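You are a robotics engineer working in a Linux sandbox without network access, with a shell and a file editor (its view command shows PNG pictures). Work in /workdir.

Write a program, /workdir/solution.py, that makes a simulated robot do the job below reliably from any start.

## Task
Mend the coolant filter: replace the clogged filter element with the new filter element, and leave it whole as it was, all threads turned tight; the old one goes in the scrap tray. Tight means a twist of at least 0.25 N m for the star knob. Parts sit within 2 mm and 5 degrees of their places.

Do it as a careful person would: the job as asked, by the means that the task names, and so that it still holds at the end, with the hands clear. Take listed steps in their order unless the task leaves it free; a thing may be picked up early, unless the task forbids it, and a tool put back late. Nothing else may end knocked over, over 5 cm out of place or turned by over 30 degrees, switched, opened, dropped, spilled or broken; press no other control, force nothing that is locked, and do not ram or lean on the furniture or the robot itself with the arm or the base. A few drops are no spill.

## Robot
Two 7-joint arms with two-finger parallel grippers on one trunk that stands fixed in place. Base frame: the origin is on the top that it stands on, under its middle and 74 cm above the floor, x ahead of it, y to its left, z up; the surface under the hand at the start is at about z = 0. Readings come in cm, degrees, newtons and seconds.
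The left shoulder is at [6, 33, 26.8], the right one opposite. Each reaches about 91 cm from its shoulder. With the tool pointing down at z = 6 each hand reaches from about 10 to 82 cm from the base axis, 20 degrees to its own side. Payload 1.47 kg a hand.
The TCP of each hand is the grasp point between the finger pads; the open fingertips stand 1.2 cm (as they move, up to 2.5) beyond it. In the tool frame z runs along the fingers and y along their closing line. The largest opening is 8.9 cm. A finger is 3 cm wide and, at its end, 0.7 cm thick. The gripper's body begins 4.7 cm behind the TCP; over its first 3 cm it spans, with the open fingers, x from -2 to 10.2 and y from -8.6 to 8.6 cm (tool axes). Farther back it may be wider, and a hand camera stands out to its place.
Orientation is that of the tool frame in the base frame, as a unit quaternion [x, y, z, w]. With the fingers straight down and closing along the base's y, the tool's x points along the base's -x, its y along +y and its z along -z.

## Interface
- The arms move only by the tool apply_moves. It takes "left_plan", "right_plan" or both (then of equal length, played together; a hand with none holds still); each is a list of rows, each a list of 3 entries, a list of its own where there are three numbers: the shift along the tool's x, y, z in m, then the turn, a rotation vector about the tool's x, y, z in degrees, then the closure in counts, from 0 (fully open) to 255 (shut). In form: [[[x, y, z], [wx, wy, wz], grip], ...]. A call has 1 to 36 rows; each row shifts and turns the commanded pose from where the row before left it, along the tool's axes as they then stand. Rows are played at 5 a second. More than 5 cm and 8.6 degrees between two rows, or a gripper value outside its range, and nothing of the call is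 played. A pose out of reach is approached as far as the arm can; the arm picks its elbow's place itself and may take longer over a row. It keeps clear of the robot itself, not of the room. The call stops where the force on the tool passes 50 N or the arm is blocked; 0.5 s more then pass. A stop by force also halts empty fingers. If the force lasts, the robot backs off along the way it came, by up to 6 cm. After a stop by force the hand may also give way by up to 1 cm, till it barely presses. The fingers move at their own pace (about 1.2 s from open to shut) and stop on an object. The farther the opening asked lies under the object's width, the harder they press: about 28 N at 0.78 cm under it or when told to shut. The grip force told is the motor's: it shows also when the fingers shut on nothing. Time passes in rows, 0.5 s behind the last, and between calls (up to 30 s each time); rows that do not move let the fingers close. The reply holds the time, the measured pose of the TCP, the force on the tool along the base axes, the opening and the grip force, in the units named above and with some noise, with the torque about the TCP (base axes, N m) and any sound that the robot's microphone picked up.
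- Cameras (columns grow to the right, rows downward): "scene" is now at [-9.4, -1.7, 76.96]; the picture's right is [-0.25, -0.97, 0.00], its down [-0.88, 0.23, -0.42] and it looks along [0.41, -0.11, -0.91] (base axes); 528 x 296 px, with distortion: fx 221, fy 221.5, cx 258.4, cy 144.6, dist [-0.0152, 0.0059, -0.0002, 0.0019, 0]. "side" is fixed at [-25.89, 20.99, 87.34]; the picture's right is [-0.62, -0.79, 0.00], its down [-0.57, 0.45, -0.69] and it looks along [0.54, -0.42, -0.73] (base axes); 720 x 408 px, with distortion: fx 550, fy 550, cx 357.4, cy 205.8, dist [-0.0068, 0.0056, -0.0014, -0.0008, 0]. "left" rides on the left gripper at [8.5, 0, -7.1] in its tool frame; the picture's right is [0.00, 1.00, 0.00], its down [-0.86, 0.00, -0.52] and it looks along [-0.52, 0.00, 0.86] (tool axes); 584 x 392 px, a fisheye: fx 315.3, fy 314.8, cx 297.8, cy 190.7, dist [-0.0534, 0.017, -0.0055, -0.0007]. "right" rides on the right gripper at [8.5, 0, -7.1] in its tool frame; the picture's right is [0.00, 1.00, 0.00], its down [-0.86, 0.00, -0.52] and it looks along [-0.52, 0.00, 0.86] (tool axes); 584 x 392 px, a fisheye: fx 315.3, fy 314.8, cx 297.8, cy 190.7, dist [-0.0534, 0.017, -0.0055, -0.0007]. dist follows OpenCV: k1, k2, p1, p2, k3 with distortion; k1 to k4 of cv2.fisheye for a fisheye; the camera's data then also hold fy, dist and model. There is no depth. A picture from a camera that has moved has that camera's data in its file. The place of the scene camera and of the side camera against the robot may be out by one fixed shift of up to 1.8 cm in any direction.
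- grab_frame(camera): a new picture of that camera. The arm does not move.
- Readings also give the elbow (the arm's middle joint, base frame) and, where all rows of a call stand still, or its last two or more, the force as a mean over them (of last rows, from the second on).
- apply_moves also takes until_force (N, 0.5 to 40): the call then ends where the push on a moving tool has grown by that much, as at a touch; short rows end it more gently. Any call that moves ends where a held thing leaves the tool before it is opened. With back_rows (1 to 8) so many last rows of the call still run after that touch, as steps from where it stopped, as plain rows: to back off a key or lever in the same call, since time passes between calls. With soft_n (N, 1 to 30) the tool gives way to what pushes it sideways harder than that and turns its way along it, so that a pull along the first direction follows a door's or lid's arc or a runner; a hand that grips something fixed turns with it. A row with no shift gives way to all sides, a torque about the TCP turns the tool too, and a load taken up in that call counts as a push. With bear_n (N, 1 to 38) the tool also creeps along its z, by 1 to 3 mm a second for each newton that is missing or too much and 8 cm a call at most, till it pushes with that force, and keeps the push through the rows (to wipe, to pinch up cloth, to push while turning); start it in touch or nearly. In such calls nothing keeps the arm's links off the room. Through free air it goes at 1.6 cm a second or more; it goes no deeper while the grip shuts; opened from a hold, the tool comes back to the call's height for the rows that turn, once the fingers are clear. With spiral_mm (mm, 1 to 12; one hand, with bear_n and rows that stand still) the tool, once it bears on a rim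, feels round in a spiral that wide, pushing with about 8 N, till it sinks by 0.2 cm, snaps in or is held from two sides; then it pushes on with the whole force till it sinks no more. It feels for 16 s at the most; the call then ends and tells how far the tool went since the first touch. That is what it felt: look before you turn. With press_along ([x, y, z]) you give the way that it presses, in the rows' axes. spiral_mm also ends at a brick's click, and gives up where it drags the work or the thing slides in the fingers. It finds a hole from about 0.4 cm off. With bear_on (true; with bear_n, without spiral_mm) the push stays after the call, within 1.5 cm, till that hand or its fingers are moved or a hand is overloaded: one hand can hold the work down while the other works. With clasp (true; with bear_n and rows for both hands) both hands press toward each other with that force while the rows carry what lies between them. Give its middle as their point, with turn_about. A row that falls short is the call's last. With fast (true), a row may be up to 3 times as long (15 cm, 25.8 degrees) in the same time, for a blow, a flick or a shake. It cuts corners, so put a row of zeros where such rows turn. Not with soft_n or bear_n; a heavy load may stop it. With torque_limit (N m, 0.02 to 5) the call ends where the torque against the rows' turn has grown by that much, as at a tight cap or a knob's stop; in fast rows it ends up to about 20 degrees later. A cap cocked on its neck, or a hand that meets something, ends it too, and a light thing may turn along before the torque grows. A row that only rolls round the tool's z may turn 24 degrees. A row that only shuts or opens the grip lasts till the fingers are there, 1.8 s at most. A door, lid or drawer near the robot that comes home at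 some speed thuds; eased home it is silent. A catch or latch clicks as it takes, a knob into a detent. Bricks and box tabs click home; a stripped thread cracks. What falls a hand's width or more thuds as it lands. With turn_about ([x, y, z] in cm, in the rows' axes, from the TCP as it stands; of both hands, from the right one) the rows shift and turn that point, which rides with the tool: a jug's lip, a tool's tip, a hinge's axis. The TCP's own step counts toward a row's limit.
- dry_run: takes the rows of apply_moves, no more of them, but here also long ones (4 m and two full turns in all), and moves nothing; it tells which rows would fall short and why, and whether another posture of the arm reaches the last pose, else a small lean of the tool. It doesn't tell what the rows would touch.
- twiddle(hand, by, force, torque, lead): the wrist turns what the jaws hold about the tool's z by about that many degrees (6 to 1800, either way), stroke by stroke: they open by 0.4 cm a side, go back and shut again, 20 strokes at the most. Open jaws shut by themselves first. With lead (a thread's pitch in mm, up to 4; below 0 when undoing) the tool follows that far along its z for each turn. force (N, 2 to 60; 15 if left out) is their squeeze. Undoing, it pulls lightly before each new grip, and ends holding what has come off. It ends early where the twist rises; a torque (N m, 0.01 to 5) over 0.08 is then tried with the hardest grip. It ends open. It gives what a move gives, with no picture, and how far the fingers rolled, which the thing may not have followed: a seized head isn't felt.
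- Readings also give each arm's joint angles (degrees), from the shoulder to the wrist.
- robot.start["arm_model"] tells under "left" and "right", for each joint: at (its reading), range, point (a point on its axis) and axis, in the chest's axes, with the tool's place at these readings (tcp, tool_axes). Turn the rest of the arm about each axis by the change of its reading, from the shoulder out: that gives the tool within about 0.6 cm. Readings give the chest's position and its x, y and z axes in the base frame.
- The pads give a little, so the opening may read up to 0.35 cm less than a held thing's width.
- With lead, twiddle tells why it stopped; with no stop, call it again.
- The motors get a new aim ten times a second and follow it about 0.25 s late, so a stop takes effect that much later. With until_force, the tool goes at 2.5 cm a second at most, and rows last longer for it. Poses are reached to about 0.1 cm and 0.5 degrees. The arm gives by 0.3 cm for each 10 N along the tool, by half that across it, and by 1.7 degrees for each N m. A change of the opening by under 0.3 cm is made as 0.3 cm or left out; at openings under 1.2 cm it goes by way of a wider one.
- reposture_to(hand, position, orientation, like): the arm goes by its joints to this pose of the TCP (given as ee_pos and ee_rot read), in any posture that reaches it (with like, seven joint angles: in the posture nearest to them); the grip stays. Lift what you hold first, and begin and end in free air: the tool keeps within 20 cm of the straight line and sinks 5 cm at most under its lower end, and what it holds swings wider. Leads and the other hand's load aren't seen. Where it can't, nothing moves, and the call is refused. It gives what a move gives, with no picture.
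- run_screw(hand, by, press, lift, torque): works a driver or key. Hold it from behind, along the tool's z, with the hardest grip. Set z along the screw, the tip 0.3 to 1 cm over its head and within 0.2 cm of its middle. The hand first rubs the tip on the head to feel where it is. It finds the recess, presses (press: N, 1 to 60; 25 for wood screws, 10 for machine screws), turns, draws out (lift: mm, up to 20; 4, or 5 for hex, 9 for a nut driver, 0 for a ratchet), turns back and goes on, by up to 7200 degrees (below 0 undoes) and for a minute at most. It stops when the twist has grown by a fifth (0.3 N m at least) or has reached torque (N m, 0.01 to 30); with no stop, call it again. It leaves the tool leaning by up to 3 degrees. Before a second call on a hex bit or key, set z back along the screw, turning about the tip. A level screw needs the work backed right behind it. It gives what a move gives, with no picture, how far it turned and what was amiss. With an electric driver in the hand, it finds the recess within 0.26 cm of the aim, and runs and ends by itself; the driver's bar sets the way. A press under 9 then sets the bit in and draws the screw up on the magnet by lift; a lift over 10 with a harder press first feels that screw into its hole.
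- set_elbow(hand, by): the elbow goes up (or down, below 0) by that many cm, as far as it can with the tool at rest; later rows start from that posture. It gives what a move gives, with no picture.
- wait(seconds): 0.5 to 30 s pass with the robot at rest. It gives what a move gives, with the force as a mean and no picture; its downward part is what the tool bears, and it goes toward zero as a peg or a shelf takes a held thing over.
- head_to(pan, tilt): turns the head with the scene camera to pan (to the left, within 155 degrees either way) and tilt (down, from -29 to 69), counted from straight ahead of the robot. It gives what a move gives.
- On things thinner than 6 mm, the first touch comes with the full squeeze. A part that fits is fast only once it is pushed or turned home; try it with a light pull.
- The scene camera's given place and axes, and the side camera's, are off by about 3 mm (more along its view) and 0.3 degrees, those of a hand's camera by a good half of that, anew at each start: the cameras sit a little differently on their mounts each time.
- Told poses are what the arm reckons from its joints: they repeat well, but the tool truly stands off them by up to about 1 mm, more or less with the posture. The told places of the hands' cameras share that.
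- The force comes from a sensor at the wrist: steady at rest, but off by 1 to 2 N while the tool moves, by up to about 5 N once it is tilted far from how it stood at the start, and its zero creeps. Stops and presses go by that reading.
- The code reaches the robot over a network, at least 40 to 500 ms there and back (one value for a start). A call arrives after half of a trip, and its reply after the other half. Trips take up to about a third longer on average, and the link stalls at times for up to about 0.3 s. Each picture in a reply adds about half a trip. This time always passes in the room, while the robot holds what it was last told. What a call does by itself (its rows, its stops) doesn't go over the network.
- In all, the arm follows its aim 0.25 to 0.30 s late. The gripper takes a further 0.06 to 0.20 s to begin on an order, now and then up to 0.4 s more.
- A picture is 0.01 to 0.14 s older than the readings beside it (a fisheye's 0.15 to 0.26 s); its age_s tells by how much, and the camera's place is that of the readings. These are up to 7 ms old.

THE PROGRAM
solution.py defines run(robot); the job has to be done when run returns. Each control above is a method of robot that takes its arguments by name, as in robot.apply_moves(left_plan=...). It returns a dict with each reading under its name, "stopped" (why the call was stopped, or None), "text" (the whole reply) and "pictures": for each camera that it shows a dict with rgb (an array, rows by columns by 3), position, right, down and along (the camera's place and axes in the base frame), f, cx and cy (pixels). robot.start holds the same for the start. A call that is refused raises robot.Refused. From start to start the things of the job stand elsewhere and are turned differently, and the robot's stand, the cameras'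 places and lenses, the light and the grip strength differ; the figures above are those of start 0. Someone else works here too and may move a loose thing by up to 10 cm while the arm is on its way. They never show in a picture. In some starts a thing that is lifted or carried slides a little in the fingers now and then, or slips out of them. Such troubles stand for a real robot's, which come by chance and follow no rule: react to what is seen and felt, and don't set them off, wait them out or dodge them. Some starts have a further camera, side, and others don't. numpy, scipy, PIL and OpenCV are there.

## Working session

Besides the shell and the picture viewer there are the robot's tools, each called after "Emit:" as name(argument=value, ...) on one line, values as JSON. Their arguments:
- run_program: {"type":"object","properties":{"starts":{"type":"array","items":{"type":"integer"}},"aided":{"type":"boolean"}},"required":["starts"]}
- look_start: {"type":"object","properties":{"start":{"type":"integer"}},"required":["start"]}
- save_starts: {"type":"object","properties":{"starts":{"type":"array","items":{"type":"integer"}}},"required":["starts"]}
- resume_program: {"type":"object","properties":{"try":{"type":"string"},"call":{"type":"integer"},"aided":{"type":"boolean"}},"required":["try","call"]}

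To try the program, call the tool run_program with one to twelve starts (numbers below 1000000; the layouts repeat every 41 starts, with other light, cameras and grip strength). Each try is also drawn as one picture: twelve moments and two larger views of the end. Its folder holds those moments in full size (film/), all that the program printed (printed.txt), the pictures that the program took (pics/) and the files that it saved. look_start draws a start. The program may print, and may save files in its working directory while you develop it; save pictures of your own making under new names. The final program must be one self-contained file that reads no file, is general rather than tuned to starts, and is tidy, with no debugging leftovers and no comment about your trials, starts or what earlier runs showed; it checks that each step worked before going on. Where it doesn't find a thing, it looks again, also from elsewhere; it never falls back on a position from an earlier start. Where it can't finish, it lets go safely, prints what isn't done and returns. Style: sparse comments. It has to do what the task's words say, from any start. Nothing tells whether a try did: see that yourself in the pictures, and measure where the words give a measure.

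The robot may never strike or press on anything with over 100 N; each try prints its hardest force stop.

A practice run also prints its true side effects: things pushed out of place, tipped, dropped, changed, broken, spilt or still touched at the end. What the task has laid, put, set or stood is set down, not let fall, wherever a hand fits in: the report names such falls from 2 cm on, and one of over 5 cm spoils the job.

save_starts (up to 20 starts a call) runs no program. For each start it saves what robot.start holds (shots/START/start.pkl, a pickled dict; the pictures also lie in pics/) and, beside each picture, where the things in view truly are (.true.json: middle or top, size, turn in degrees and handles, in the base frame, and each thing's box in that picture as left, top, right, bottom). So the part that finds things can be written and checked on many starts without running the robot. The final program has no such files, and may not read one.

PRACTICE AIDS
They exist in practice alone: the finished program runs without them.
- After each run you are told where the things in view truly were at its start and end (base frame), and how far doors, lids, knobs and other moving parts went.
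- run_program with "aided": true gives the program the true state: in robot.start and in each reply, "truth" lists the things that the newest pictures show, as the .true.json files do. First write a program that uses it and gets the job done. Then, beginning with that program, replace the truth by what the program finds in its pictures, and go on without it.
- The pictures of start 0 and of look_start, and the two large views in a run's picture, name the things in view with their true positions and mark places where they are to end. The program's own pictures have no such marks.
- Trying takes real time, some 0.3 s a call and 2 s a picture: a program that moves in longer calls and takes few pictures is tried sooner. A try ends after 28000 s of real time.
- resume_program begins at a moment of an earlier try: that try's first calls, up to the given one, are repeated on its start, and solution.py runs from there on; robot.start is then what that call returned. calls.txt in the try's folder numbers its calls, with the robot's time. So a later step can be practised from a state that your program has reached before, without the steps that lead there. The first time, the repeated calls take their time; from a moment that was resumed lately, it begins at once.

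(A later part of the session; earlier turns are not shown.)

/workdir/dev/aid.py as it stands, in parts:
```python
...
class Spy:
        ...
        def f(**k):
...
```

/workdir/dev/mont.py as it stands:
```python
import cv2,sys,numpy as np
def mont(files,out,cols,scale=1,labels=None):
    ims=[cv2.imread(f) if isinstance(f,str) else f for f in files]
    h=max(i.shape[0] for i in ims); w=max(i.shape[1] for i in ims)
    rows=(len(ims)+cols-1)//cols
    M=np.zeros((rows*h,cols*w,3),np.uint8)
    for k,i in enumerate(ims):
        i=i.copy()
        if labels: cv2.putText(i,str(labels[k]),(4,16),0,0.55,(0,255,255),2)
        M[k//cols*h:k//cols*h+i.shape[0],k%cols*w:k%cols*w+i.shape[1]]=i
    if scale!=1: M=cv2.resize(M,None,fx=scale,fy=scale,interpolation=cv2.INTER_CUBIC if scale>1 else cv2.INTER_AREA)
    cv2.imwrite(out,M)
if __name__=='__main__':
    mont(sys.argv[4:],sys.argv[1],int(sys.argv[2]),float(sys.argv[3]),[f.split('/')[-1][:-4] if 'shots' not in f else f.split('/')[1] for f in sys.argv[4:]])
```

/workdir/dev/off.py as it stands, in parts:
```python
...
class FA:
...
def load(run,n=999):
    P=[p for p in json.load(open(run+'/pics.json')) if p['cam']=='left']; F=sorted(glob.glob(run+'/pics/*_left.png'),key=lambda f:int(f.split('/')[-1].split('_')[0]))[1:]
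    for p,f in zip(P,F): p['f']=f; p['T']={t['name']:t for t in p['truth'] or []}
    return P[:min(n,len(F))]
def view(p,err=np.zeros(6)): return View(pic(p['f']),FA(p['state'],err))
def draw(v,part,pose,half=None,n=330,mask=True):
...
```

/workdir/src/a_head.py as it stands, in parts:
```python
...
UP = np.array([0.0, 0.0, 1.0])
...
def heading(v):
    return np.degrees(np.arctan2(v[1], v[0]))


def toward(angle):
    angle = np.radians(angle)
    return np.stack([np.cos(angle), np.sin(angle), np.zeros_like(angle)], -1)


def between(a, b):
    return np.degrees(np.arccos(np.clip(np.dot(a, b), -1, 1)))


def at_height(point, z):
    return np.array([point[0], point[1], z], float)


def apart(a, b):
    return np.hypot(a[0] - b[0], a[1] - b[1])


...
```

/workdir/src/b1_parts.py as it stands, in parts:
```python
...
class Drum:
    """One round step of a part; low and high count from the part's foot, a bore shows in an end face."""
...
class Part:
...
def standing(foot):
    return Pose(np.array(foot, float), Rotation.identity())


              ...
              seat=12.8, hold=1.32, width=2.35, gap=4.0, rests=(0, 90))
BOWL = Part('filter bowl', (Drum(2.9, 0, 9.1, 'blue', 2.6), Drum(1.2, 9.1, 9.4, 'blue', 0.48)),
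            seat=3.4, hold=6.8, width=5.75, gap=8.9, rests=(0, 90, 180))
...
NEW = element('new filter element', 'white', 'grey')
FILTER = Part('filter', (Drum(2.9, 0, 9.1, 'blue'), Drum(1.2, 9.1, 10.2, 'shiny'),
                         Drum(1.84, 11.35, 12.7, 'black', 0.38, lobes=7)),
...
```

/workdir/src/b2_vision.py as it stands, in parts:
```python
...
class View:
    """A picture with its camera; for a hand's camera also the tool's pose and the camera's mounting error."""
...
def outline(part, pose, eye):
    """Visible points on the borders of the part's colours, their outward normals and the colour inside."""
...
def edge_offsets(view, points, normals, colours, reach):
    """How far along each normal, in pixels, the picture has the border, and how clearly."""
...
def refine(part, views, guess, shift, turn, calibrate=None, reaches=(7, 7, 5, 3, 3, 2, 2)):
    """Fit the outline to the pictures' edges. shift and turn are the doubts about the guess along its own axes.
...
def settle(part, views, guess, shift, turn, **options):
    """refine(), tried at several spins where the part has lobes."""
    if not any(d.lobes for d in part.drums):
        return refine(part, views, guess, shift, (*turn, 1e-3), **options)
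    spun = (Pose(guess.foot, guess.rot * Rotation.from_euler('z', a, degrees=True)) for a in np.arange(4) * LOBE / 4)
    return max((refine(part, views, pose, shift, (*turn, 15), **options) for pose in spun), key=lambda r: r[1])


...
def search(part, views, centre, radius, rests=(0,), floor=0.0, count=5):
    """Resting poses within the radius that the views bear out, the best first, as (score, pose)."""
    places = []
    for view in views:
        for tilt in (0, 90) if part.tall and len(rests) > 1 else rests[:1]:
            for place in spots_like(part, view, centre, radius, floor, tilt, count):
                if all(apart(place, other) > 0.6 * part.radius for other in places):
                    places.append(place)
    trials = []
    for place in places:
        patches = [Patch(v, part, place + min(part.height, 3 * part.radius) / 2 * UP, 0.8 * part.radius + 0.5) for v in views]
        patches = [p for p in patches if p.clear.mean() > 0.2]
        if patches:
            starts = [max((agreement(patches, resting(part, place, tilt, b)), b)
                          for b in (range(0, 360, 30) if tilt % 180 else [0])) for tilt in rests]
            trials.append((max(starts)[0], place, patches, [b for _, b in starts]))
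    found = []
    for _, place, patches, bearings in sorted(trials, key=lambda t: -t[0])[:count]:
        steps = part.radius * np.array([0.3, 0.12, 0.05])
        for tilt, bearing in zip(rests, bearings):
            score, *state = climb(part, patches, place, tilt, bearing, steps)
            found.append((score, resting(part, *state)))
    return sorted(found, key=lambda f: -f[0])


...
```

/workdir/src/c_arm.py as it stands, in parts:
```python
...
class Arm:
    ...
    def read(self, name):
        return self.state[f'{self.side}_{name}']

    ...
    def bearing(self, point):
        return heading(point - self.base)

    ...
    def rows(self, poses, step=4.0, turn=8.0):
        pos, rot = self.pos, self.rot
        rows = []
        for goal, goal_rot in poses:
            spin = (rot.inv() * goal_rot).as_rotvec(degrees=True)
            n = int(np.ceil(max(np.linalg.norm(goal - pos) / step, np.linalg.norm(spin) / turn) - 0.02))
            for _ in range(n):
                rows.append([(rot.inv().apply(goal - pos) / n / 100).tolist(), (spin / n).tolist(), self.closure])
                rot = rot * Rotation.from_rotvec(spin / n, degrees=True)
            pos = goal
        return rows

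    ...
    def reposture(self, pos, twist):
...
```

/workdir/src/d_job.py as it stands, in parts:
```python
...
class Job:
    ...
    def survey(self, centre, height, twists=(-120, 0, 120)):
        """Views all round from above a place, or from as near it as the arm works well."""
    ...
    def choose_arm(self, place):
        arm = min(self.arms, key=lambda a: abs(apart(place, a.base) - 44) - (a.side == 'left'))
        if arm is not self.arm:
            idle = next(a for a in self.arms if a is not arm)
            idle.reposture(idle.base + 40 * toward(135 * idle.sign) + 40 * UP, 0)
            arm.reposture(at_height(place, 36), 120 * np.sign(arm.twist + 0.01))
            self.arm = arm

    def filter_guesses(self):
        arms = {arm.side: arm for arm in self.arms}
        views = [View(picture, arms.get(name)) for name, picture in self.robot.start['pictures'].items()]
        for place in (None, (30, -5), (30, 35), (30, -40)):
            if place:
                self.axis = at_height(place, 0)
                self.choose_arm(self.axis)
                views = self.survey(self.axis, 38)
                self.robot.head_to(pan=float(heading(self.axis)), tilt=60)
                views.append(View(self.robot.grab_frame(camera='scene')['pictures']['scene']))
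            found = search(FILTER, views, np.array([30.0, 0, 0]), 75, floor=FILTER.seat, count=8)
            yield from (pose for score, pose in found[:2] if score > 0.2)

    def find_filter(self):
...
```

```bash
cd /workdir; sed -n 305,395p src/d_job.py
```

```text
        else:
            twists = [t for t in wrap(heading(pose.axis) - bearing + np.array([0, 180])) if abs(t) < 165]
            leans = [-32, -20, 0, 15, 30, 45, 60] + [lean for lean in (tilt, -tilt) if -33 < lean < 60]
        floor = pose.foot[2] - part.sag(tilt)
        for twist in twists:
            for lean in leans:
                rot = attitude(bearing + twist, lean)
                side, fingers = rot.apply([1, 0, 0]), rot.apply(UP)
                askew = slant(rot.inv().apply(pose.axis))
                if abs(askew) < 3:
                    pos, gap, width = pose.at(part.hold + PAD), part.gap, part.width
                else:
                    point = pose.at(part.height / 2)
                    if part.tall and abs(tilt - 90) > 80:
                        point = at_height(point, floor + part.hold)
                    pos, width = point - fingers, 2 * part.radius - 0.05
                    gap = max(part.gap, width + 1.6)
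                short = floor + 0.1 - (pos[2] + finger_reach(width) * fingers[2] - 1.5 * abs(side[2]))
                if short > 0 and abs(askew) >= 3 and lean:
                    slide = min(1.0, short / abs(side[2]))
                    pos, short = pos + slide * np.sign(lean) * side, short - slide * abs(side[2])
                pos = pos + max(short, 0) * fingers / fingers[2]
                cost = abs(twist) / 100 + abs(lean) / 30 + 3 * (abs(askew) >= 3) + abs(askew) / 15 \
                    + abs(askew - np.clip(askew, *LEAN_RANGE)) / 3
                yield Move(cost, pos, rot, pos - 5.5 * fingers, gap, width)

    def grasp(self, part):
        arm = self.arm
        for _ in range(4):
            if part in self.unsure or part not in self.where:
                self.seek(part)
            planned = self.where[part]
            move = self.choose(list(self.grasps(part, planned)), part)
            if move is None:
                self.unsure.add(part)
                raise Trouble(f'the {part.name} is out of reach')
            if self.is_on_rod(planned):
                move.hover[2] = max(move.hover[2], ROD_TOP + 4)
            arm.grip(move.gap)
            self.travel(move.hover, move.rot)
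            if self.is_on_rod(planned):
                arm.raise_elbow()
            if self.confirm(part):
                shift = self.where[part].at(part.height / 2) - planned.at(part.height / 2)
                if self.is_on_rod(planned) and abs(shift[2]) < 0.3:
                    self.where[part], shift = planned, np.zeros(3)
                if np.linalg.norm(shift) < 0.8:
                    break
        else:
            raise Trouble(f'the {part.name} is not where it seemed to be')

        pos, fingers = move.pos + shift, move.rot.apply(UP)
        arm.follow([(move.hover + shift, move.rot)])
        touched = arm.feel(pos, move.rot, 5.5)
        if touched and np.linalg.norm(arm.pos - pos) > 0.4:
            self.let_be(part, move.gap, 'the fingers met something')
        if touched:
            pos = pos + ((arm.pos - pos) @ fingers - 0.25) * fingers
        arm.trim(pos, move.rot)
        arm.grip(0)
        if abs(arm.width - move.width) > 0.35:
            self.let_be(part, move.gap, 'the fingers did not close on it')
        self.note_load(part, self.where[part], move.gap)

    def let_be(self, part, gap, why):
        self.release(gap)
        self.unsure.add(part)
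        raise Trouble(f'{part.name}: {why}')

    def note_load(self, part, pose, gap):
        taken = Pose(self.arm.pos, self.arm.rot).inv() * pose
        along = slant(taken.axis)
        rot = Rotation.from_euler('y', 180 - along, degrees=True)
        taken = Pose(taken.at(part.height / 2) * [1, 0, 1] - rot.apply(part.height / 2 * UP), rot)
        seen, quality = self.in_hand(part, self.look(), taken)
        if quality > 0.4 and np.linalg.norm(seen.at(part.height / 2) - taken.at(part.height / 2)) > 0.7:
            self.let_be(part, gap, 'it sits badly in the fingers')
        if part is KNOB:
            taken.foot[1] = np.clip(seen.at(part.hold)[1], -0.12, 0.12)
        self.load = Load(part, self.arm.width, taken, taken, seen if quality > 0.3 else taken)

    @staticmethod
    def in_hand(part, view, guess):
        """The held part's pose in the tool frame, and how well it fits."""
        doubts = (0.3, 0.1, 0.3), (0.7, 5)
        pose, quality = settle(part, [view], view.tool * guess, *doubts)
        if quality < 0.55:
            patch = Patch(view, part, (view.tool * guess).at(part.height / 2), 0.5 * part.radius + 1.2, 56)
            pivot = guess.at(part.hold)
            slid = []
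            for turn in Rotation.from_euler('y', [[-24], [-16], [-8], [0], [8], [16], [24]], degrees=True):
```

```bash
cd /workdir; cat dev/aid.py; cat dev/off.py; cat dev/v1.py; cat dev/v5.py
```

```text
import json, time
class Part:
    def __init__(s,name,h,r,width,grip,seat,gap): s.name,s.height,s.radius,s.width,s.grip,s.seat,s.gap=name,h,r,width,grip,seat,gap
KNOB=Part('star knob',2.5,2,3.8,3.0,13.6,5.4); COLLAR=Part('sealing collar',.8,1.2,2.3,2.6,12.8,4); BOWL=Part('filter bowl',9.4,2.9,5.8,8.1,3.4,8.9)
RET=Part('element retainer',2,1.9,2.15,3.5,10,4.4); OLD=Part('clogged filter element',6.4,2.2,4.4,6.5,4.1,6.8); NEW=Part('new filter element',6.4,2.2,4.4,6.5,4.1,6.8)
class Spy:
    def __init__(s,r): s.r=r; s.start=r.start; s.Refused=r.Refused; s.log=open('log.txt','w'); s.n=0; s.pics=[]; s.last=r.start; s.label=''
    def __getattr__(s,name):
        def f(**k):
            s.n+=1
            o=getattr(s.r,name)(**k)
            if name=='grab_frame':
                s.pics.append(dict(n=s.n,cam=k['camera'],label=s.label,truth=o.get('truth'),state={a:b for a,b in s.last.items() if a.startswith(('left_','right_','time'))})); json.dump(s.pics,open('pics.json','w'))
                print(s.n,'PIC',s.label,file=s.log)
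            elif name=='dry_run': print(s.n,'dry',o['text'][:200].replace('\n',' '),file=s.log)
            else:
                s.last=o; h='right' if 'right_plan' in k or k.get('hand')=='right' else 'left'
                extra=[l for l in o['text'].split('\n') if not l.startswith(('left_','right_','time:','chest','head pan','left joints allow','right joints allow'))]
                print(s.n,name[:5],h[0],{a:b for a,b in k.items() if 'plan' not in a and a not in ('hand','like','orientation')} or '','t',o['time'],o[h+'_ee_pos'],'F',o.get(h+'_mean force',o[h+'_wrist_force']),'Tz',o[h+'_ft_torque'][2],'w',o[h+'_gripper_width'],o[h+'_grip_force'],'J',[round(x) for x in o[h+'_joint angles']],' / '.join(extra)[:300],file=s.log)
            s.log.flush(); return o
        return f
def hand_points(w):
    P=[]
    for sg in (-1,1):
        for x in (-1.5,0,1.5):
            P+=[(x,sg*(w/2+.7),finger_reach(w)),(x,sg*(w/2+1.6),-1),(x*1.3,sg*(w/2+4.2),-4)]
    P+=[(x,y,-4.7) for x in np.linspace(-2,10.2,7) for y in np.linspace(-8.6,8.6,9)]
    P+=[(x,y,-10) for x in np.linspace(-5,11,7) for y in np.linspace(-6,6,5)]
    return np.array(P)
class Aided:
    def __init__(s,robot):
        s.r=robot; s.arm=Arm(robot,'left'); s.idle=Arm(robot,'right'); s.T={}; s.note(robot.start); s.spots={}
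        s.G=np.stack(np.meshgrid(np.arange(-50,100.),np.arange(-100,100.),[0.],indexing='ij'),-1)[:,:,0]; s.bare=np.zeros(s.G.shape[:2],bool)
    def note(s,o):
        for t in o.get('truth',[]):
            old=s.T.get(t['name']); s.T[t['name']]=t
    def look(s,label,learn=False):
        s.r.label=label; o=s.r.grab_frame(camera='left'); s.note(o); s.seen={t['name'] for t in o['truth']}
        if learn:
            c=Cam(o['pictures']['left']); q=np.log(c.sample(s.G).astype(float)+4); u=q[...,0]-q[...,1]; v=q[...,2]-q[...,1]
            s.bare|=(u<-.1)&(v<-.08)&(v>-.5)
    def xy(s,n): return at_height(s.T[n]['centre'],0)
    def things(s,skip=()):
        L=[(s.axis,3,16.1),(s.axis,6,3.5),(np.zeros(3),5.5,80),(s.arm.base,8,35),(s.idle.base,8,35)]
        for p in (KNOB,COLLAR,BOWL,RET,OLD,NEW):
            if p.name in s.T and p not in skip and apart(s.xy(p.name),s.axis)>2: L.append((s.xy(p.name),p.radius,p.height))
        if 'scrap tray' in s.T: L.append((s.xy('scrap tray'),8.5,3))
        return L
    def clash(s,pos,rot,w,skip):
        P=rot.apply(hand_points(w))+pos
        return sum(np.maximum(0,np.minimum(r+1-np.hypot(*(P-c)[:,:2].T),top+.8-P[:,2])).sum() for c,r,top in s.things(skip))+np.maximum(0,.05-P[:,2]).sum()*5
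    def path(s,pos,rot,height):
        a=s.arm; z=a.rot.apply(UP); up=a.pos+z*(max(height,a.pos[2])-a.pos[2])/z[2]; z=rot.apply(UP); over=pos+z*(max(height,pos[2])-pos[2])/z[2]
        return [(up,a.rot)]+a.arc((up,a.rot),(over,rot))+[(pos,rot)]
    def go(s,pos,rot,height=20): s.arm.follow(s.path(pos,rot,height))
    def plan(s,part,foot,leans=(0,15,-15,30,-30),height=20):
        C=[]; b=s.arm.bearing(foot)
        for lean in leans:
            for tw in range(-135,136,15):
                R=attitude(b+tw,lean); p=foot+(part.grip-1.3)*UP-1.3*R.apply(UP)
                C.append((s.clash(p,R,part.gap,(part,))+abs(lean)*.3+abs(tw)/100,tw,lean,p,R))
        C.sort(key=lambda c:c[0])
        for i,c in enumerate(C[:40]):
            if s.arm.can_follow(s.path(c[3],c[4],height)): print('   plan',part.name,i,round(c[0],1),c[1:3]); return c[3:]
        raise Trouble('no grasp')
    def spot(s,part):
        d=ndimage.distance_transform_edt(s.bare); G=s.G; r=np.hypot(*(G-s.arm.base)[...,:2].transpose(2,0,1)); df=np.hypot(*(G-s.axis)[...,:2].transpose(2,0,1))
        for c,rad,top in s.things((part,)): d=np.minimum(d,np.hypot(*(G-c)[...,:2].transpose(2,0,1))-rad-(3 if top>7 else 0))
        r0=min(apart(s.axis,s.arm.base),38)-2
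        cost=df*.3+np.maximum(0,8-d)*2+np.maximum(0,r0-r)*2+np.maximum(0,r-56)*2
        return G[np.unravel_index(cost.argmin(),cost.shape)]
    def held(s,part,label):
        s.look(label); t=s.T[part.name]; a=s.arm
        off=a.rot.inv().apply(np.array(t['centre'])-a.pos)
        print('  ',label,part.name,'w',a.width,'off',(off-[0,0,part.grip-part.height/2]).round(2),'tilt',t['tilt'],'' if part.name in s.seen else 'UNSEEN','t',a.state['time'])
        if a.width<part.width-1 or np.linalg.norm(off)>8: s.lost(part)
        return off
    def lost(s,part):
        a=s.arm; print('LOST',part.name); s.r.wait(seconds=3); a.grip(8.9); p=at_height(a.pos,30); b=a.bearing(p)
        for tw in (-120,0,120): s.go(p,attitude(b+tw)); s.look('lost')
        print(s.T[part.name]); raise Trouble('lost')
    def close(s,part,pos,rot):
        a=s.arm
        if a.feel(pos,rot,6): print('   touched early',a.pos-pos)
        a.trim(pos,rot); a.grip(0)
        if abs(a.width-part.width)>.3: raise Trouble(f'width {a.width}')
    def take_off(s,part):
        a=s.arm; a.grip(part.gap); p=at_height(s.axis,part.seat+part.grip); s.go(at_height(p,max(p[2]+5,18.5)),s.R); s.look('on rod '+part.name)
        s.close(part,p,s.R); s.held(part,'gripped'); a.follow([(at_height(p,15.5+part.grip),s.R)],1.5); s.held(part,'lifted')
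    def put(s,part,foot,leans=(0,)):
        a=s.arm; p,R=s.plan(part,foot,leans,height=a.pos[2]); s.go(p+3*UP,R,a.pos[2]); off=s.held(part,'over spot')
        if not a.feel(p-UP,R): print('   no touch')
        print('   set at',(a.pos-p).round(2)); a.grip(part.gap); a.follow([(a.pos-5*R.apply(UP),R)]); s.look('put '+part.name); print('   put',s.T[part.name]['centre'],s.T[part.name]['tilt'],foot)
    def fetch(s,part):
        a=s.arm; a.grip(part.gap)
        for _ in range(3):
            f=s.xy(part.name); p,R=s.plan(part,f); s.go(p-5*R.apply(UP),R); s.look('on bench '+part.name)
            if part.name not in s.seen:
                s.go(at_height(p,30),R); s.look('search')
            if apart(f,s.xy(part.name))<.25: break
            print('MOVED',part.name,f,s.T[part.name])
        s.close(part,p,R); s.held(part,'gripped'); z=R.apply(UP); a.follow([(p+z*(16.5/z[2]),R)])
        lean=a.polar(p,R)[4]
        if abs(lean)>3: s.put(part,s.spot(part),(round(lean),)); s.fetch(part)
    def fit(s,part):
        a=s.arm; p=at_height(s.axis,15+part.grip); s.go(p,s.R,a.pos[2]); a.trim(p,s.R); off=s.held(part,'over rod')
        d=s.R.apply(off*[1,1,0]); d*=np.linalg.norm(d)>.13; p=p-d; a.trim(p,s.R)
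        if s.T[part.name]['tilt']>2:
            a.follow([(p+1.5*UP,s.R)]); s.put(part,s.spot(part)); s.fetch(part); return s.fit(part)
        goal=at_height(p,part.seat+part.grip); t=a.feel(goal-.6*UP,s.R,5); print('   fit',part.name,t,(a.pos-goal).round(2))
        if part is KNOB: return
        if a.pos[2]-goal[2]>.3+(off[2]-part.grip+part.height/2):
            a.play(a.still(10),bear_n=8,spiral_mm=4); print('   spiral',a.state['text'][-200:]); a.feel(at_height(a.pos,goal[2]-.6),s.R,5); print('   fit',(a.pos-goal).round(2))
            if a.pos[2]-goal[2]>.3+(off[2]-part.grip+part.height/2): s.look('stuck'); raise Trouble('stuck')
        a.grip(part.gap); a.follow([(at_height(p,max(goal[2]+5,18.5)),s.R)]); s.look('fitted '+part.name); print('   fitted',s.T[part.name]['centre'],s.T[part.name]['tilt'])
    def roll(s,angle,rise=0):
        n=int(np.ceil(abs(angle)/23.5)); return [[[0,0,-rise/n/100],[0,0,angle/n],s.arm.closure]]*n
    def run(s):
        a=s.arm; s.axis=s.xy('filter bowl'); b=a.bearing(s.axis); s.R=attitude(b)
        i=s.idle; i.follow([(at_height(i.pos,max(40,i.pos[2])),i.rot)]); i.reposture(i.base+40*toward(-135)+40*UP,0)
        if s.r.pano:
            for pan in (-140,-90): s.r.head_to(pan=pan,tilt=45); s.r.grab_frame(camera='scene')
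        s.r.head_to(pan=float(heading(s.axis-[-9,0,0])),tilt=65); s.note(s.r.grab_frame(camera='scene'))
        a.follow([(at_height(a.pos,max(37,a.pos[2])),a.rot)]); a.reposture(at_height(s.axis,34),-120)
        for z,tw in ((34,-120),(34,0),(34,120),(22,120),(22,0),(22,-120)):
            s.go(at_height(s.axis,z),attitude(b+tw),z); s.look('survey',True)
        S=257.14; a.grip(5.4); R=attitude(b-S/2); s.go(at_height(s.axis,21),R); s.close(KNOB,at_height(s.axis,16.6),R)
        for k in range(14):
            a.closure=255; a.play(s.roll(-S,.0893)+a.still(2)); z=a.pos[2]; a.play([[[0,0,-.003],[0,0,0],255]]+a.still(3)); rise=a.pos[2]-z
            if rise>.2: break
            a.closure=100; a.play([[[0,0,.003],[0,0,0],255]]+a.still(3)+s.roll(S)); a.grip(0)
        print('   strokes',k+1,rise); a.follow([(at_height(a.pos,19.5),a.rot)]); s.held(KNOB,'lifted'); s.put(KNOB,s.spot(KNOB))
        for p in (COLLAR,BOWL,RET): s.take_off(p); s.put(p,s.spot(p))
        s.take_off(OLD); 
        for _ in range(2):
            f=s.xy('scrap tray'); f=f+unit(f-a.base)*np.clip(21-apart(f,a.base),0,2.8); p,R=s.plan(OLD,f+.4*UP,(0,15,-15),height=22); s.go(p-(14/-R.apply(UP)[2])*R.apply(UP),R,22); s.held(OLD,'over tray')
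            if apart(f,s.xy('scrap tray'))<3: break
            print('MOVED tray',f,s.T['scrap tray'])
        s.put(OLD,f+.4*UP)
        for p in (NEW,RET,BOWL,COLLAR,KNOB):
            s.fetch(p)
            if p is KNOB: s.R=attitude(b+S/2)
            s.fit(p)
        a.closure=255; a.play(s.roll(S)+a.still(1),bear_n=5)
        for k in range(14):
            a.closure=100; a.play(a.still(3)+s.roll(-S)); a.grip(0)
            if not a.play(s.roll(S,-.0893),torque_limit=.2): break
        print('   strokes',k+2,a.pos,a.state['stopped']); y=a.polar(a.pos,a.rot)[3]
        a.play([[[0,0,0],[0,0,2],255]]*25,torque_limit=.4); print('   final',a.state['stopped'],a.polar(a.pos,a.rot)[3]-y,a.read('ft_torque'))
        a.grip(5.4); a.follow([(at_height(a.pos,24),a.rot)]); s.look('end'); print({k:(v['centre'],v['tilt']) for k,v in s.T.items() if k in [p.name for p in (KNOB,COLLAR,BOWL,RET,OLD,NEW)]})
def run(robot):
    r=Spy(robot); r.pano=True
    try: Aided(r).run()
    except Trouble as e: print('TROUBLE',e)
import json,glob,time,sys
for f in ('a_head','b1_parts','b2_vision','c_arm','d_job'): exec(open(f'/workdir/src/{f}.py').read())
from mont import mont
np.set_printoptions(precision=2,suppress=True,linewidth=170)
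PARTS={p.name:p for p in (KNOB,COLLAR,BOWL,RETAINER,OLD,NEW)}
class FA:
    def __init__(s,st,err,side='left'): s.pos=np.array(st[side+'_ee_pos']); s.rot=Rotation.from_quat(st[side+'_ee_rot']); s.width=st[side+'_gripper_width']; s.camera_error=err
def pic(f):
    p=json.load(open(f[:-4]+'.json')); p['rgb']=cv2.imread(f)[...,::-1].copy(); return p
def load(run,n=999):
    P=[p for p in json.load(open(run+'/pics.json')) if p['cam']=='left']; F=sorted(glob.glob(run+'/pics/*_left.png'),key=lambda f:int(f.split('/')[-1].split('_')[0]))[1:]
    for p,f in zip(P,F): p['f']=f; p['T']={t['name']:t for t in p['truth'] or []}
    return P[:min(n,len(F))]
def view(p,err=np.zeros(6)): return View(pic(p['f']),FA(p['state'],err))
def draw(v,part,pose,half=None,n=330,mask=True):
    c=pose.at(part.height/2); half=half or np.hypot(part.radius,part.height/2)*1.35
    px=v.project(c[None])[0]; h=int(half/np.linalg.norm(c-v.eye)*v.focal[0])+1; k=n/(2*h)
    M=np.array([[k,0,n/2-k*px[0]],[0,k,n/2-k*px[1]]]); im=cv2.warpAffine((255*(v.rgb/255)**.6).astype(np.uint8)[...,::-1],M,(n,n),flags=cv2.INTER_CUBIC)
    if mask:
        m=cv2.warpAffine(v.clear,M,(n,n))<.5; im[cv2.morphologyEx(m.astype(np.uint8),cv2.MORPH_GRADIENT,np.ones((2,2)))>0]=(255,0,255)
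    for q in v.project(outline(part,pose,v.eye)[0]): cv2.circle(im,tuple(int(round(x)) for x in M@[*q,1]),1,(0,255,255),-1)
    return im
from off import *
for run in ('runs/013_start0','runs/013_start2'):
    P=load(run,45); V=[view(p) for p in P[:6]]; ax=np.array(P[0]['T']['filter bowl']['centre']); t=time.time()
    f=search(FILTER,V[:3],ax+[2,1,0],8,floor=3.4); print('search',[(round(s,2),p.foot) for s,p in f[:3]],time.time()-t)
    a=FA(P[0]['state'],np.zeros(6)); pose,q=settle(FILTER,V,f[0][1],(1,1,.01),(.01,.01)); print(pose.foot-ax,q)
    pose,q=refine(FILTER,V,pose,(1,1,.01),(.01,.01,15),a); print(pose.foot-ax,q,a.camera_error[:3],np.degrees(a.camera_error[3:]),time.time()-t)
    for v in V: p2,q=refine(FILTER,[v],pose,(1,1,.01),(.01,.01,15)); print('   ',p2.foot-pose.foot,round(q,2),end='')
    print('\ntray',find_tray(V[:3],ax,40),[p['T']['scrap tray']['centre'] for p in P if 'scrap tray' in p['T']][0]); t=time.time()
    print('new',[(round(s,2),p.foot) for s,p in search(NEW,V[:3],ax,45)[:4]],[p['T'][NEW.name]['centre'] for p in P if NEW.name in p['T']][0],time.time()-t)
    np.save(run+'/err.npy',a.camera_error)
ims=[draw(V[4],FILTER,pose),draw(V[1],FILTER,pose)]
for p in P[6:]:
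    for n,t in p['T'].items():
        if n in PARTS and (p['label'] in ('put '+n,'on bench '+n) and n not in (OLD.name,) and len(ims)<6 or p['label']=='over rod' and t['foot_top_z'][0]>14.5 or p['label']=='lifted' and t['foot_top_z'][0]>14.5 and n in(KNOB.name,COLLAR.name,OLD.name)):
            v=view(p,a.camera_error); part=PARTS[n]; g=standing([*t['centre'][:2],t['foot_top_z'][0]]); po,q=settle(part,[v],g,(.3,.3,.01),(.01,.01)); ims.append(draw(v,part,po))
mont(ims[:12],'v/a.png',4,1.2)
from off import *
import pickle
for s in range(40):
    d=pickle.load(open(f'shots/{s}/start.pkl','rb')); T={t['name']:t for t in json.load(open(f'shots/{s}/pics/000_side.true.json'))['things']}; ax=np.array(T['filter bowl']['centre']); out=[]
    V={n:View(p,FA(d,np.zeros(6),n) if n in('left','right') else None) for n,p in d['pictures'].items()}
    for names in (V,[n for n in V if n!='side']):
        t=time.time(); f=search(FILTER,[V[n] for n in names],np.array([30.,0,0]),75,floor=3.4,count=8); out.append([(round(float(sc),2),round(float(apart(p.foot,ax)),1)) for sc,p in f[:2]])
    if any(not o or o[0][1]>2.5 or o[0][0]<.35 for o in out) or s<2: print(s,out,round(time.time()-t,1))
```

View /workdir/start0/pics/000_scene.png

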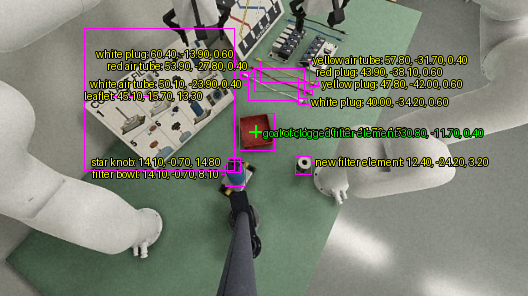

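View /workdir/start0/pics/000_side.png

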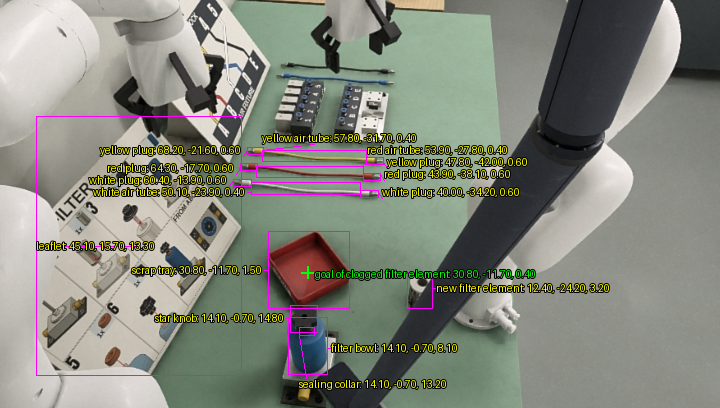

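```bash
cd /workdir; python3 dev/v1.py; cat > dev/v6.py <<'E'
from off import *
ims=[]
for run in ('runs/013_start0','runs/013_start2'):
    P=load(run,45); ax=np.array(P[0]['T']['filter bowl']['centre']); err=np.load(run+'/err.npy')
    for p in P[3:6]:
        v=view(p,err); pose,q=settle(FILTER,[v],standing(at_height(ax,3.4)),(1,1,.01),(.01,.01)); ims.append(draw(v,FILTER,pose,n=500))
mont(ims,'v/a.png',3,1.0)
E
python3 dev/v6.py
```

```text
search [(np.float64(0.65), array([14.25, -0.74,  3.4 ])), (np.float64(0.64), array([14.13, -0.74,  3.4 ])), (np.float64(0.63), array([14.28, -0.83,  3.4 ]))] 0.20566058158874512
[ 0.14 -0.05 -4.7 ] 0.33971286069115714
[ 0.1  -0.03 -4.7 ] 0.8438365846610502 [ 0.2  -0.17 -0.01] [-0.33 -0.07 -0.07] 1.7661852836608887
    [-0.01 -0.   -0.  ] 0.89    [-0.    0.01 -0.  ] 0.9    [ 0.03  0.01 -0.  ] 0.89    [-0.   -0.01  0.  ] 0.88    [-0.    0.03  0.  ] 0.82    [-0.01 -0.    0.  ] 0.81
tray [ 31.1 -12.2   0.4] [30.8, -11.7, 1.5]
new [(np.float64(0.64), array([ 12.66, -24.47,   0.  ])), (np.float64(0.25), array([18.97, -1.59,  0.  ])), (np.float64(0.19), array([-13.08, -22.56,   0.  ])), (np.float64(0.18), array([ 6.79, 25.51,  0.  ]))] [12.4, -24.2, 3.2] 0.4957444667816162
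search [(np.float64(0.66), array([29.5, 49.4,  3.4])), (np.float64(0.66), array([29.5 , 49.37,  3.4 ])), (np.float64(0.0), array([27.85, 53.52,  3.4 ]))] 0.3329043388366699
[ 0.05 -0.07 -4.72] 0.7197298642514808
[ 0.05 -0.07 -4.72] 0.872178229122051 [ 0.    0.02 -0.04] [-0.2   0.06  0.03] 1.8837158679962158
    [-0.01  0.   -0.  ] 0.92    [ 0.01  0.01 -0.  ] 0.92    [ 0.  0. -0.] 0.88    [ 0.   -0.01  0.  ] 0.82    [-0. -0.  0.] 0.89    [0. 0. 0.] 0.82
tray [22.  27.   0.4] [22.3, 27.9, 1.5]
new [(np.float64(0.77), array([10.39, 54.95,  0.  ])), (np.float64(0.41), array([ 9.76, 35.34,  0.  ])), (np.float64(0.22), array([26.48, 46.41,  0.  ])), (np.float64(0.21), array([26.3 , 46.85,  0.  ]))] [10.6, 55.0, 3.2] 0.41981983184814453
```

View /workdir/v/a.png

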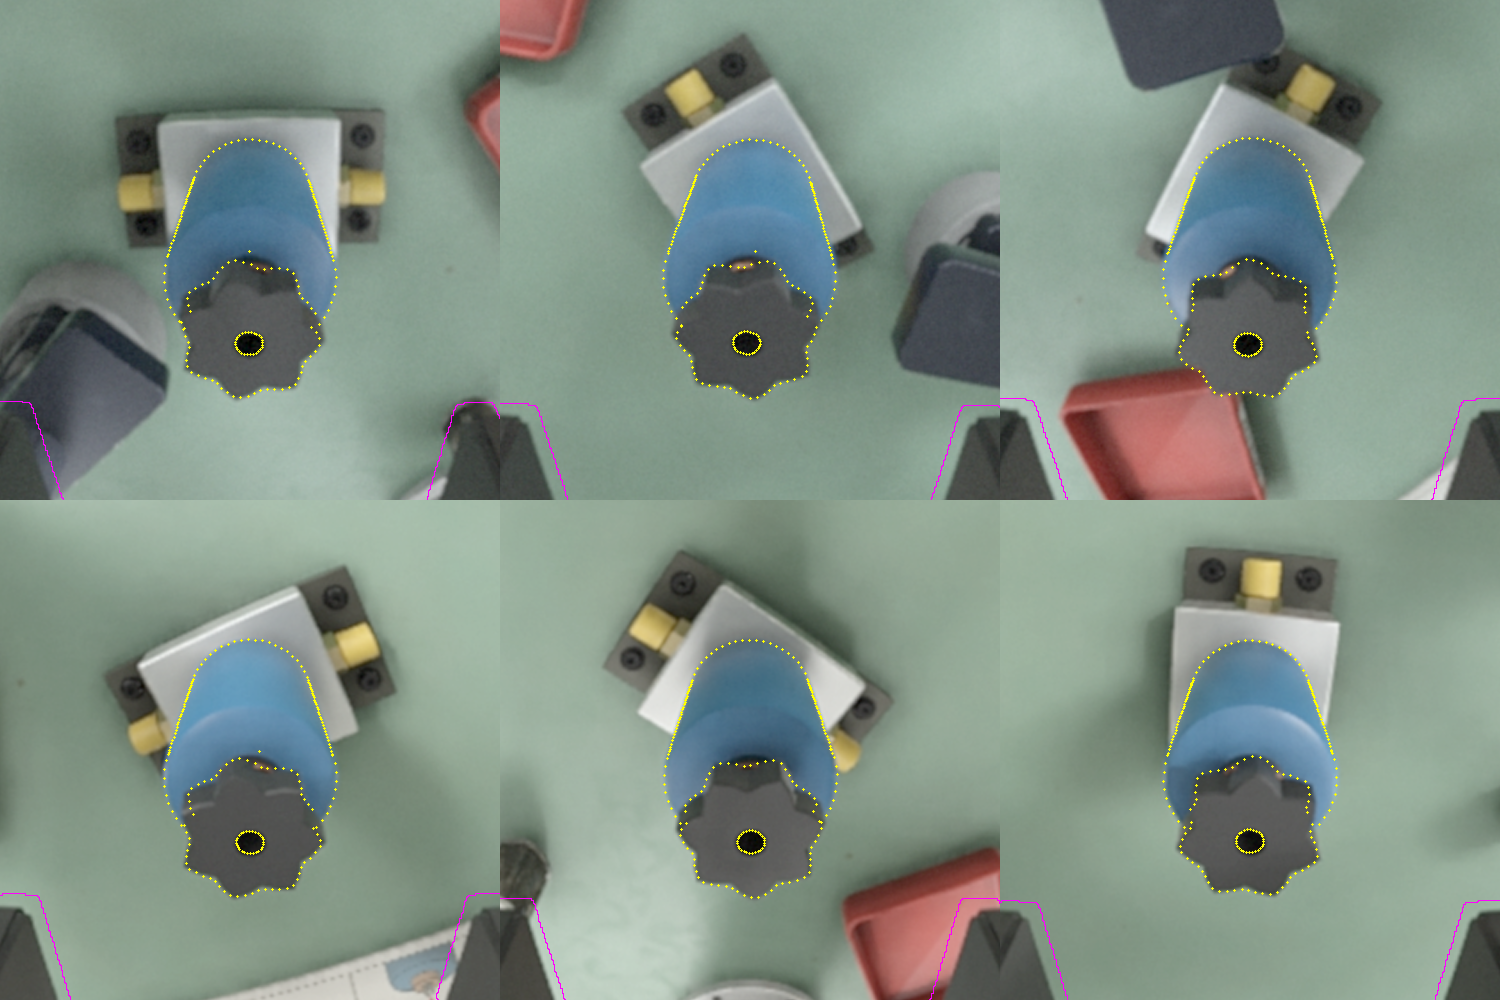

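```bash
cd /workdir; cat > dev/v7.py <<'E'
from off import *
for run in ('runs/013_start0','runs/013_start2'):
    P=load(run,45); ax=np.array(P[0]['T']['filter bowl']['centre'])
    for h,r,kz in ((8.6,2.9,0),(8.8,2.9,0),(9.0,2.9,0),(9.1,2.9,0),(8.8,2.87,0),(9.0,2.87,0),(8.8,2.9,.1),(8.8,2.9,-.1)):
        F=Part('f',(Drum(r,0,h,'blue'),Drum(1.2,h,10.2,'shiny'),Drum(1.84,11.35+kz,12.7+kz,'black',.38,lobes=7)),3.4,0,0,0,(0,))
        V=[view(p) for p in P[:6]]; a=FA(P[0]['state'],np.zeros(6))
        pose,q=settle(F,V,standing(at_height(ax,3.4)),(1,1,.01),(.01,.01))
        pose,q=refine(F,V,pose,(1,1,.01),(.01,.01,15),a)
        res=[]
        for v in V:
            p,n,c=outline(F,pose,v.eye); o,cl,sc,clear=edge_offsets(v,p,n,c,2); res+=list(np.minimum(abs(o),1.5)[cl>.5])
        print(h,r,kz,(pose.foot-ax)[:2],round(q,3),round(np.mean(res),3),a.camera_error[:3],np.degrees(a.camera_error[3:]))
E
python3 dev/v7.py
```

```text
8.6 2.9 0 [ 0.1  -0.03] 0.851 0.509 [ 0.2  -0.16  0.05] [-0.26 -0.06 -0.07]
8.8 2.9 0 [ 0.1  -0.03] 0.854 0.509 [ 0.2  -0.16  0.03] [-0.29 -0.06 -0.07]
9.0 2.9 0 [ 0.1  -0.03] 0.857 0.515 [ 0.2  -0.17  0.01] [-0.32 -0.07 -0.08]
9.1 2.9 0 [ 0.09 -0.03] 0.842 0.519 [ 0.2  -0.17 -0.  ] [-0.33 -0.07 -0.07]
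8.8 2.87 0 [ 0.1  -0.03] 0.844 0.499 [ 0.19 -0.14  0.17] [-0.22 -0.05 -0.06]
9.0 2.87 0 [ 0.1  -0.03] 0.856 0.498 [ 0.19 -0.15  0.15] [-0.25 -0.06 -0.06]
8.8 2.9 0.1 [ 0.1  -0.03] 0.857 0.505 [ 0.2  -0.1  -0.04] [-0.25 -0.06 -0.07]
8.8 2.9 -0.1 [ 0.1  -0.03] 0.862 0.515 [ 0.2  -0.23  0.1 ] [-0.33 -0.06 -0.07]
8.6 2.9 0 [ 0.05 -0.07] 0.862 0.489 [0.01 0.03 0.02] [-0.13  0.05  0.03]
8.8 2.9 0 [ 0.05 -0.07] 0.881 0.472 [0.01 0.03 0.01] [-0.14  0.05  0.03]
9.0 2.9 0 [ 0.05 -0.07] 0.884 0.466 [ 0.01  0.02 -0.03] [-0.19  0.05  0.03]
9.1 2.9 0 [ 0.05 -0.07] 0.877 0.475 [ 0.    0.02 -0.04] [-0.2   0.06  0.03]
8.8 2.87 0 [ 0.05 -0.07] 0.868 0.471 [0.01 0.05 0.15] [-0.08  0.06  0.03]
9.0 2.87 0 [ 0.05 -0.07] 0.878 0.458 [0.01 0.04 0.11] [-0.11  0.06  0.03]
8.8 2.9 0.1 [ 0.05 -0.07] 0.874 0.478 [ 0.01  0.09 -0.07] [-0.1   0.05  0.03]
8.8 2.9 -0.1 [ 0.05 -0.07] 0.883 0.466 [ 0.01 -0.03  0.08] [-0.18  0.05  0.03]
```

```bash
cd /workdir; sed -i "s/Drum(2.9, 0, 9.1, 'blue', 2.6), Drum(1.2, 9.1, 9.4, 'blue', 0.48)/Drum(2.88, 0, 8.9, 'blue', 2.6), Drum(1.2, 8.9, 9.4, 'blue', 0.48)/; s/Drum(2.9, 0, 9.1, 'blue'), Drum(1.2, 9.1, 10.2, 'shiny')/Drum(2.88, 0, 8.9, 'blue'), Drum(1.2, 8.9, 10.2, 'shiny')/" src/b1_parts.py; grep -n "2.88" src/b1_parts.py; python3 - <<'E'
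import pickle,json,numpy as np
for s in range(40):
    d=pickle.load(open(f'shots/{s}/start.pkl','rb')); T={}
    for c in ('side','scene','left','right'):
        T.update({t['name']:t for t in json.load(open(f'shots/{s}/pics/000_{c}.true.json'))['things']})
    g=lambda n:[round(x) for x in T[n]['centre'][:2]] if n in T else None
    print(s,'L',[round(x) for x in d['left_ee_pos']],'R',[round(x) for x in d['right_ee_pos']],'F',g('filter bowl'),'tray',g('scrap tray'),'new',g('new filter element'),'leaf',g('leaflet'),d['head pan, tilt'])
E
```

```text
79:BOWL = Part('filter bowl', (Drum(2.88, 0, 8.9, 'blue', 2.6), Drum(1.2, 8.9, 9.4, 'blue', 0.48)),
86:FILTER = Part('filter', (Drum(2.88, 0, 8.9, 'blue'), Drum(1.2, 8.9, 10.2, 'shiny'),
0 L [46, -1, 34] R [43, -33, 34] F [14, -1] tray [31, -12] new [12, -24] leaf [45, 16] [-14.5, 65.1]
1 L [32, -4, 36] R [36, -44, 40] F [30, -10] tray [33, -31] new [15, -22] leaf [61, -18] [-21.6, 63.1]
2 L [7, 73, 37] R [39, 5, 34] F [30, 50] tray [22, 28] new [11, 55] leaf None [36.2, 54.8]
3 L [39, -8, 35] R [41, -50, 38] F [20, 0] tray [27, -20] new [7, -18] leaf [53, -2] [-29.0, 66.5]
4 L [39, -7, 35] R [45, -45, 34] F [20, 0] tray [28, -20] new [5, -16] leaf [50, -16] [-5.3, 70.0]
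5 L [39, -3, 32] R [32, -37, 39] F [14, -10] tray [24, -29] new [23, -13] leaf [48, -28] [-30.8, 65.1]
6 L [39, -2, 42] R [36, -49, 38] F [20, 0] tray None new [7, -16] leaf [51, 4] [-3.8, 64.4]
7 L [39, -1, 40] R [41, -44, 35] F [20, 0] tray None new [2, -15] leaf [50, -13] [-5.6, 60.9]
8 L [39, 3, 41] R [43, -50, 43] F [24, -6] tray None new [36, -10] leaf [57, -3] [-33.8, 67.6]
9 L [39, -5, 32] R [32, -48, 39] F [30, -10] tray [32, -29] new [19, -15] leaf [58, -15] [-34.9, 61.9]
10 L [39, -1, 40] R [35, -48, 42] F [30, -10] tray None new [20, -12] leaf None [-26.1, 63.0]
11 L [32, -3, 37] R [36, -44, 41] F [24, -6] tray [25, -26] new [10, -14] leaf [55, -6] [-26.1, 61.5]
12 L [46, 0, 35] R [35, -54, 34] F [30, -10] tray [28, -31] new [10, -12] leaf [55, -16] [-22.7, 65.3]
13 L [32, -4, 39] R [33, -33, 36] F [20, 0] tray [18, -22] new [1, -13] leaf [56, 1] [-16.7, 71.6]
14 L [37, 11, 37] R [34, -20, 36] F [14, -1] tray [28, 6] new [28, -19] leaf [47, 19] [1.4, 66.6]
15 L [39, -3, 37] R [39, -42, 42] F [24, -6] tray [33, -26] new [5, -18] leaf [57, -10] [-46.2, 60.6]
16 L [32, -3, 37] R [37, -50, 39] F [24, -6] tray [31, -22] new [8, -8] leaf [57, -11] [-31.2, 67.8]
17 L [32, -2, 44] R [36, -42, 42] F [20, 0] tray None new [1, -21] leaf None [-25.0, 64.1]
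18 L [7, 73, 34] R [46, 2, 36] F [30, 50] tray None new [43, 49] leaf None [32.1, 58.0]
19 L [38, 9, 36] R [29, -26, 44] F [14, -1] tray [33, -3] new [14, -15] leaf [47, 18] [-39.8, 64.7]
20 L [32, -6, 42] R [31, -43, 39] F [30, -10] tray [27, -31] new [40, -18] leaf None [-16.1, 60.8]
21 L [39, -1, 40] R [34, -31, 37] F [24, -6] tray [33, -24] new [11, -6] leaf [59, -14] [-21.3, 64.9]
22 L [39, 1, 43] R [38, -38, 41] F [18, -4] tray None new [6, -8] leaf [45, 15] [-16.9, 61.4]
23 L [46, 3, 34] R [34, -32, 38] F [20, 0] tray [23, -18] new [8, -9] leaf [57, -19] [-41.5, 68.8]
24 L [32, -5, 37] R [35, -54, 39] F [24, -6] tray [29, -22] new [17, -21] leaf [51, -2] [-12.8, 65.3]
25 L [38, 8, 43] R [32, -23, 41] F [14, -1] tray [21, -18] new [19, 6] leaf [54, 14] [-17.3, 58.8]
26 L [32, 4, 37] R [35, -31, 40] F [20, 0] tray [27, -16] new [3, -10] leaf [56, -16] [-16.2, 69.1]
27 L [46, -1, 34] R [33, -32, 36] F [20, 0] tray [28, -17] new [11, -12] leaf [51, -6] [-26.5, 66.9]
28 L [46, 2, 38] R [35, -36, 35] F [24, -6] tray [33, -24] new [16, 2] leaf [55, -11] [-14.2, 64.7]
29 L [39, -7, 32] R [32, -34, 41] F [30, -10] tray [23, -29] new [17, -11] leaf [60, -7] [-49.7, 68.8]
30 L [32, -4, 42] R [31, -38, 44] F [24, -6] tray None new [12, -6] leaf [51, -17] [-27.2, 67.4]
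31 L [35, 53, 44] R [33, -33, 36] F [30, 50] tray None new [16, 30] leaf [57, 47] [52.2, 47.6]
32 L [38, -7, 34] R [36, -43, 34] F [24, -6] tray [26, -24] new [10, -22] leaf [53, -3] [-34.0, 56.3]
33 L [39, 3, 32] R [35, -30, 43] F [20, 0] tray [30, -14] new [15, -15] leaf [56, -14] [-7.8, 66.1]
34 L [39, -2, 41] R [41, -46, 44] F [20, 0] tray None new [2, -16] leaf [56, -16] [-0.1, 65.2]
35 L [46, -1, 34] R [35, -30, 35] F [20, 0] tray [24, -17] new [9, -10] leaf [50, -2] [-16.9, 65.9]
36 L [39, 4, 32] R [32, -38, 38] F [20, 0] tray [29, -20] new [6, -10] leaf [54, -6] [-16.4, 67.5]
37 L [39, -3, 32] R [36, -41, 40] F [20, 0] tray [30, -19] new [2, -13] leaf [55, -7] [-1.5, 66.3]
38 L [39, -1, 42] R [34, -31, 35] F [20, 0] tray [31, -16] new [13, -18] leaf [53, -11] [-45.9, 68.8]
39 L [46, -2, 36] R [35, -38, 36] F [30, -10] tray None new [32, -26] leaf [58, -23] [-19.5, 63.9]
```

```bash
cd /workdir; python3 - <<'E'
import re
def sub(f,a,b):
    s=open(f).read(); assert s.count(a)==1,(f,a,s.count(a)); open(f,'w').write(s.replace(a,b))
sub('src/c_arm.py',"""            n = int(np.ceil(max(np.linalg.norm(goal - pos) / step, np.linalg.norm(spin) / turn) - 0.02))
            for _ in range(n):
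""","""            if np.linalg.norm(goal - pos) < 0.015 and np.linalg.norm(spin) < 0.1:
                continue
            n = int(np.ceil(max(np.linalg.norm(goal - pos) / step, np.linalg.norm(spin) / turn)))
            for _ in range(n):
""")
sub('src/b2_vision.py',"""    return sorted(found, key=lambda f: -f[0])
""","""    distinct = []
    for score, pose in sorted(found, key=lambda f: -f[0]):
        if all(apart(pose.foot, p.foot) > 0.6 * part.radius or between(pose.axis, p.axis) > 20 for _, p in distinct):
            distinct.append((score, pose))
    return distinct
""")
sub('src/d_job.py',"""        arm = min(self.arms, key=lambda a: abs(apart(place, a.base) - 44) - (a.side == 'left'))
        if arm is not self.arm:
            idle = next(a for a in self.arms if a is not arm)
            idle.reposture(idle.base + 40 * toward(135 * idle.sign) + 40 * UP, 0)
""","""        arm, idle = self.arms if apart(place, self.arms[0].base) < 64 else self.arms[::-1]
        if arm is not self.arm:
            idle.reposture(idle.base + 40 * toward(-135 if idle.side == 'right' else 0) + 40 * UP, 0)
""")
sub('src/d_job.py',"""        for place in (None, (30, -5), (30, 35), (30, -40)):
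            if place:
                self.axis = at_height(place, 0)
                self.choose_arm(self.axis)
                views = self.survey(self.axis, 38)
                self.robot.head_to(pan=float(heading(self.axis)), tilt=60)
                views.append(View(self.robot.grab_frame(camera='scene')['pictures']['scene']))
            found = search(FILTER, views, np.array([30.0, 0, 0]), 75, floor=FILTER.seat, count=8)
            yield from (pose for score, pose in found[:2] if score > 0.2)
""","""        left, right = self.arms
        gaze = 30 * toward(self.robot.start['head pan, tilt'][0])
        stations = [arm.base + 42 * toward(a) for arm, a in ((left, left.bearing(gaze)), (left, -20), (right, -20))]
        for station in [None] + stations:
            if station is not None:
                self.axis = station
                self.choose_arm(station)
                views = self.survey(station, 38)
            found = search(FILTER, views, np.array([30.0, 0, 0]), 75, floor=FILTER.seat, count=8)
            yield from (pose for score, pose in found[:2] if score > 0.35)
""")
E
python3 dev/v5.py
```

```text
0 [[(0.6, 0.7), (0.14, 29.8)], [(0.56, 0.8), (0.16, 29.7)]] 0.8
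1 [[(0.57, 0.8), (0.04, 53.0)], [(0.55, 0.4), (0.14, 51.6)]] 0.6
2 [[(0.28, 0.8), (0.11, 1.4)], [(0.13, 46.9), (0.12, 2.9)]] 0.6
5 [[(0.58, 0.9), (0.12, 34.0)], [(0.13, 34.2), (0.08, 57.1)]] 0.8
8 [[(0.55, 0.5), (0.12, 27.5)], [(0.14, 27.7), (0.09, 20.8)]] 0.8
14 [[(0.19, 3.4), (0.08, 32.5)], [(0.11, 34.0), (0.08, 56.2)]] 0.9
18 [[(0.37, 1.3), (0.08, 57.2)], [(0.12, 56.6), (0.1, 2.6)]] 0.5
25 [[(0.12, 38.4), (0.08, 43.4)], [(0.13, 65.9), (0.13, 38.0)]] 0.9
31 [[(0.41, 0.2), (0.05, 87.4)], [(0.32, 0.1), (0.21, 50.5)]] 0.8
```

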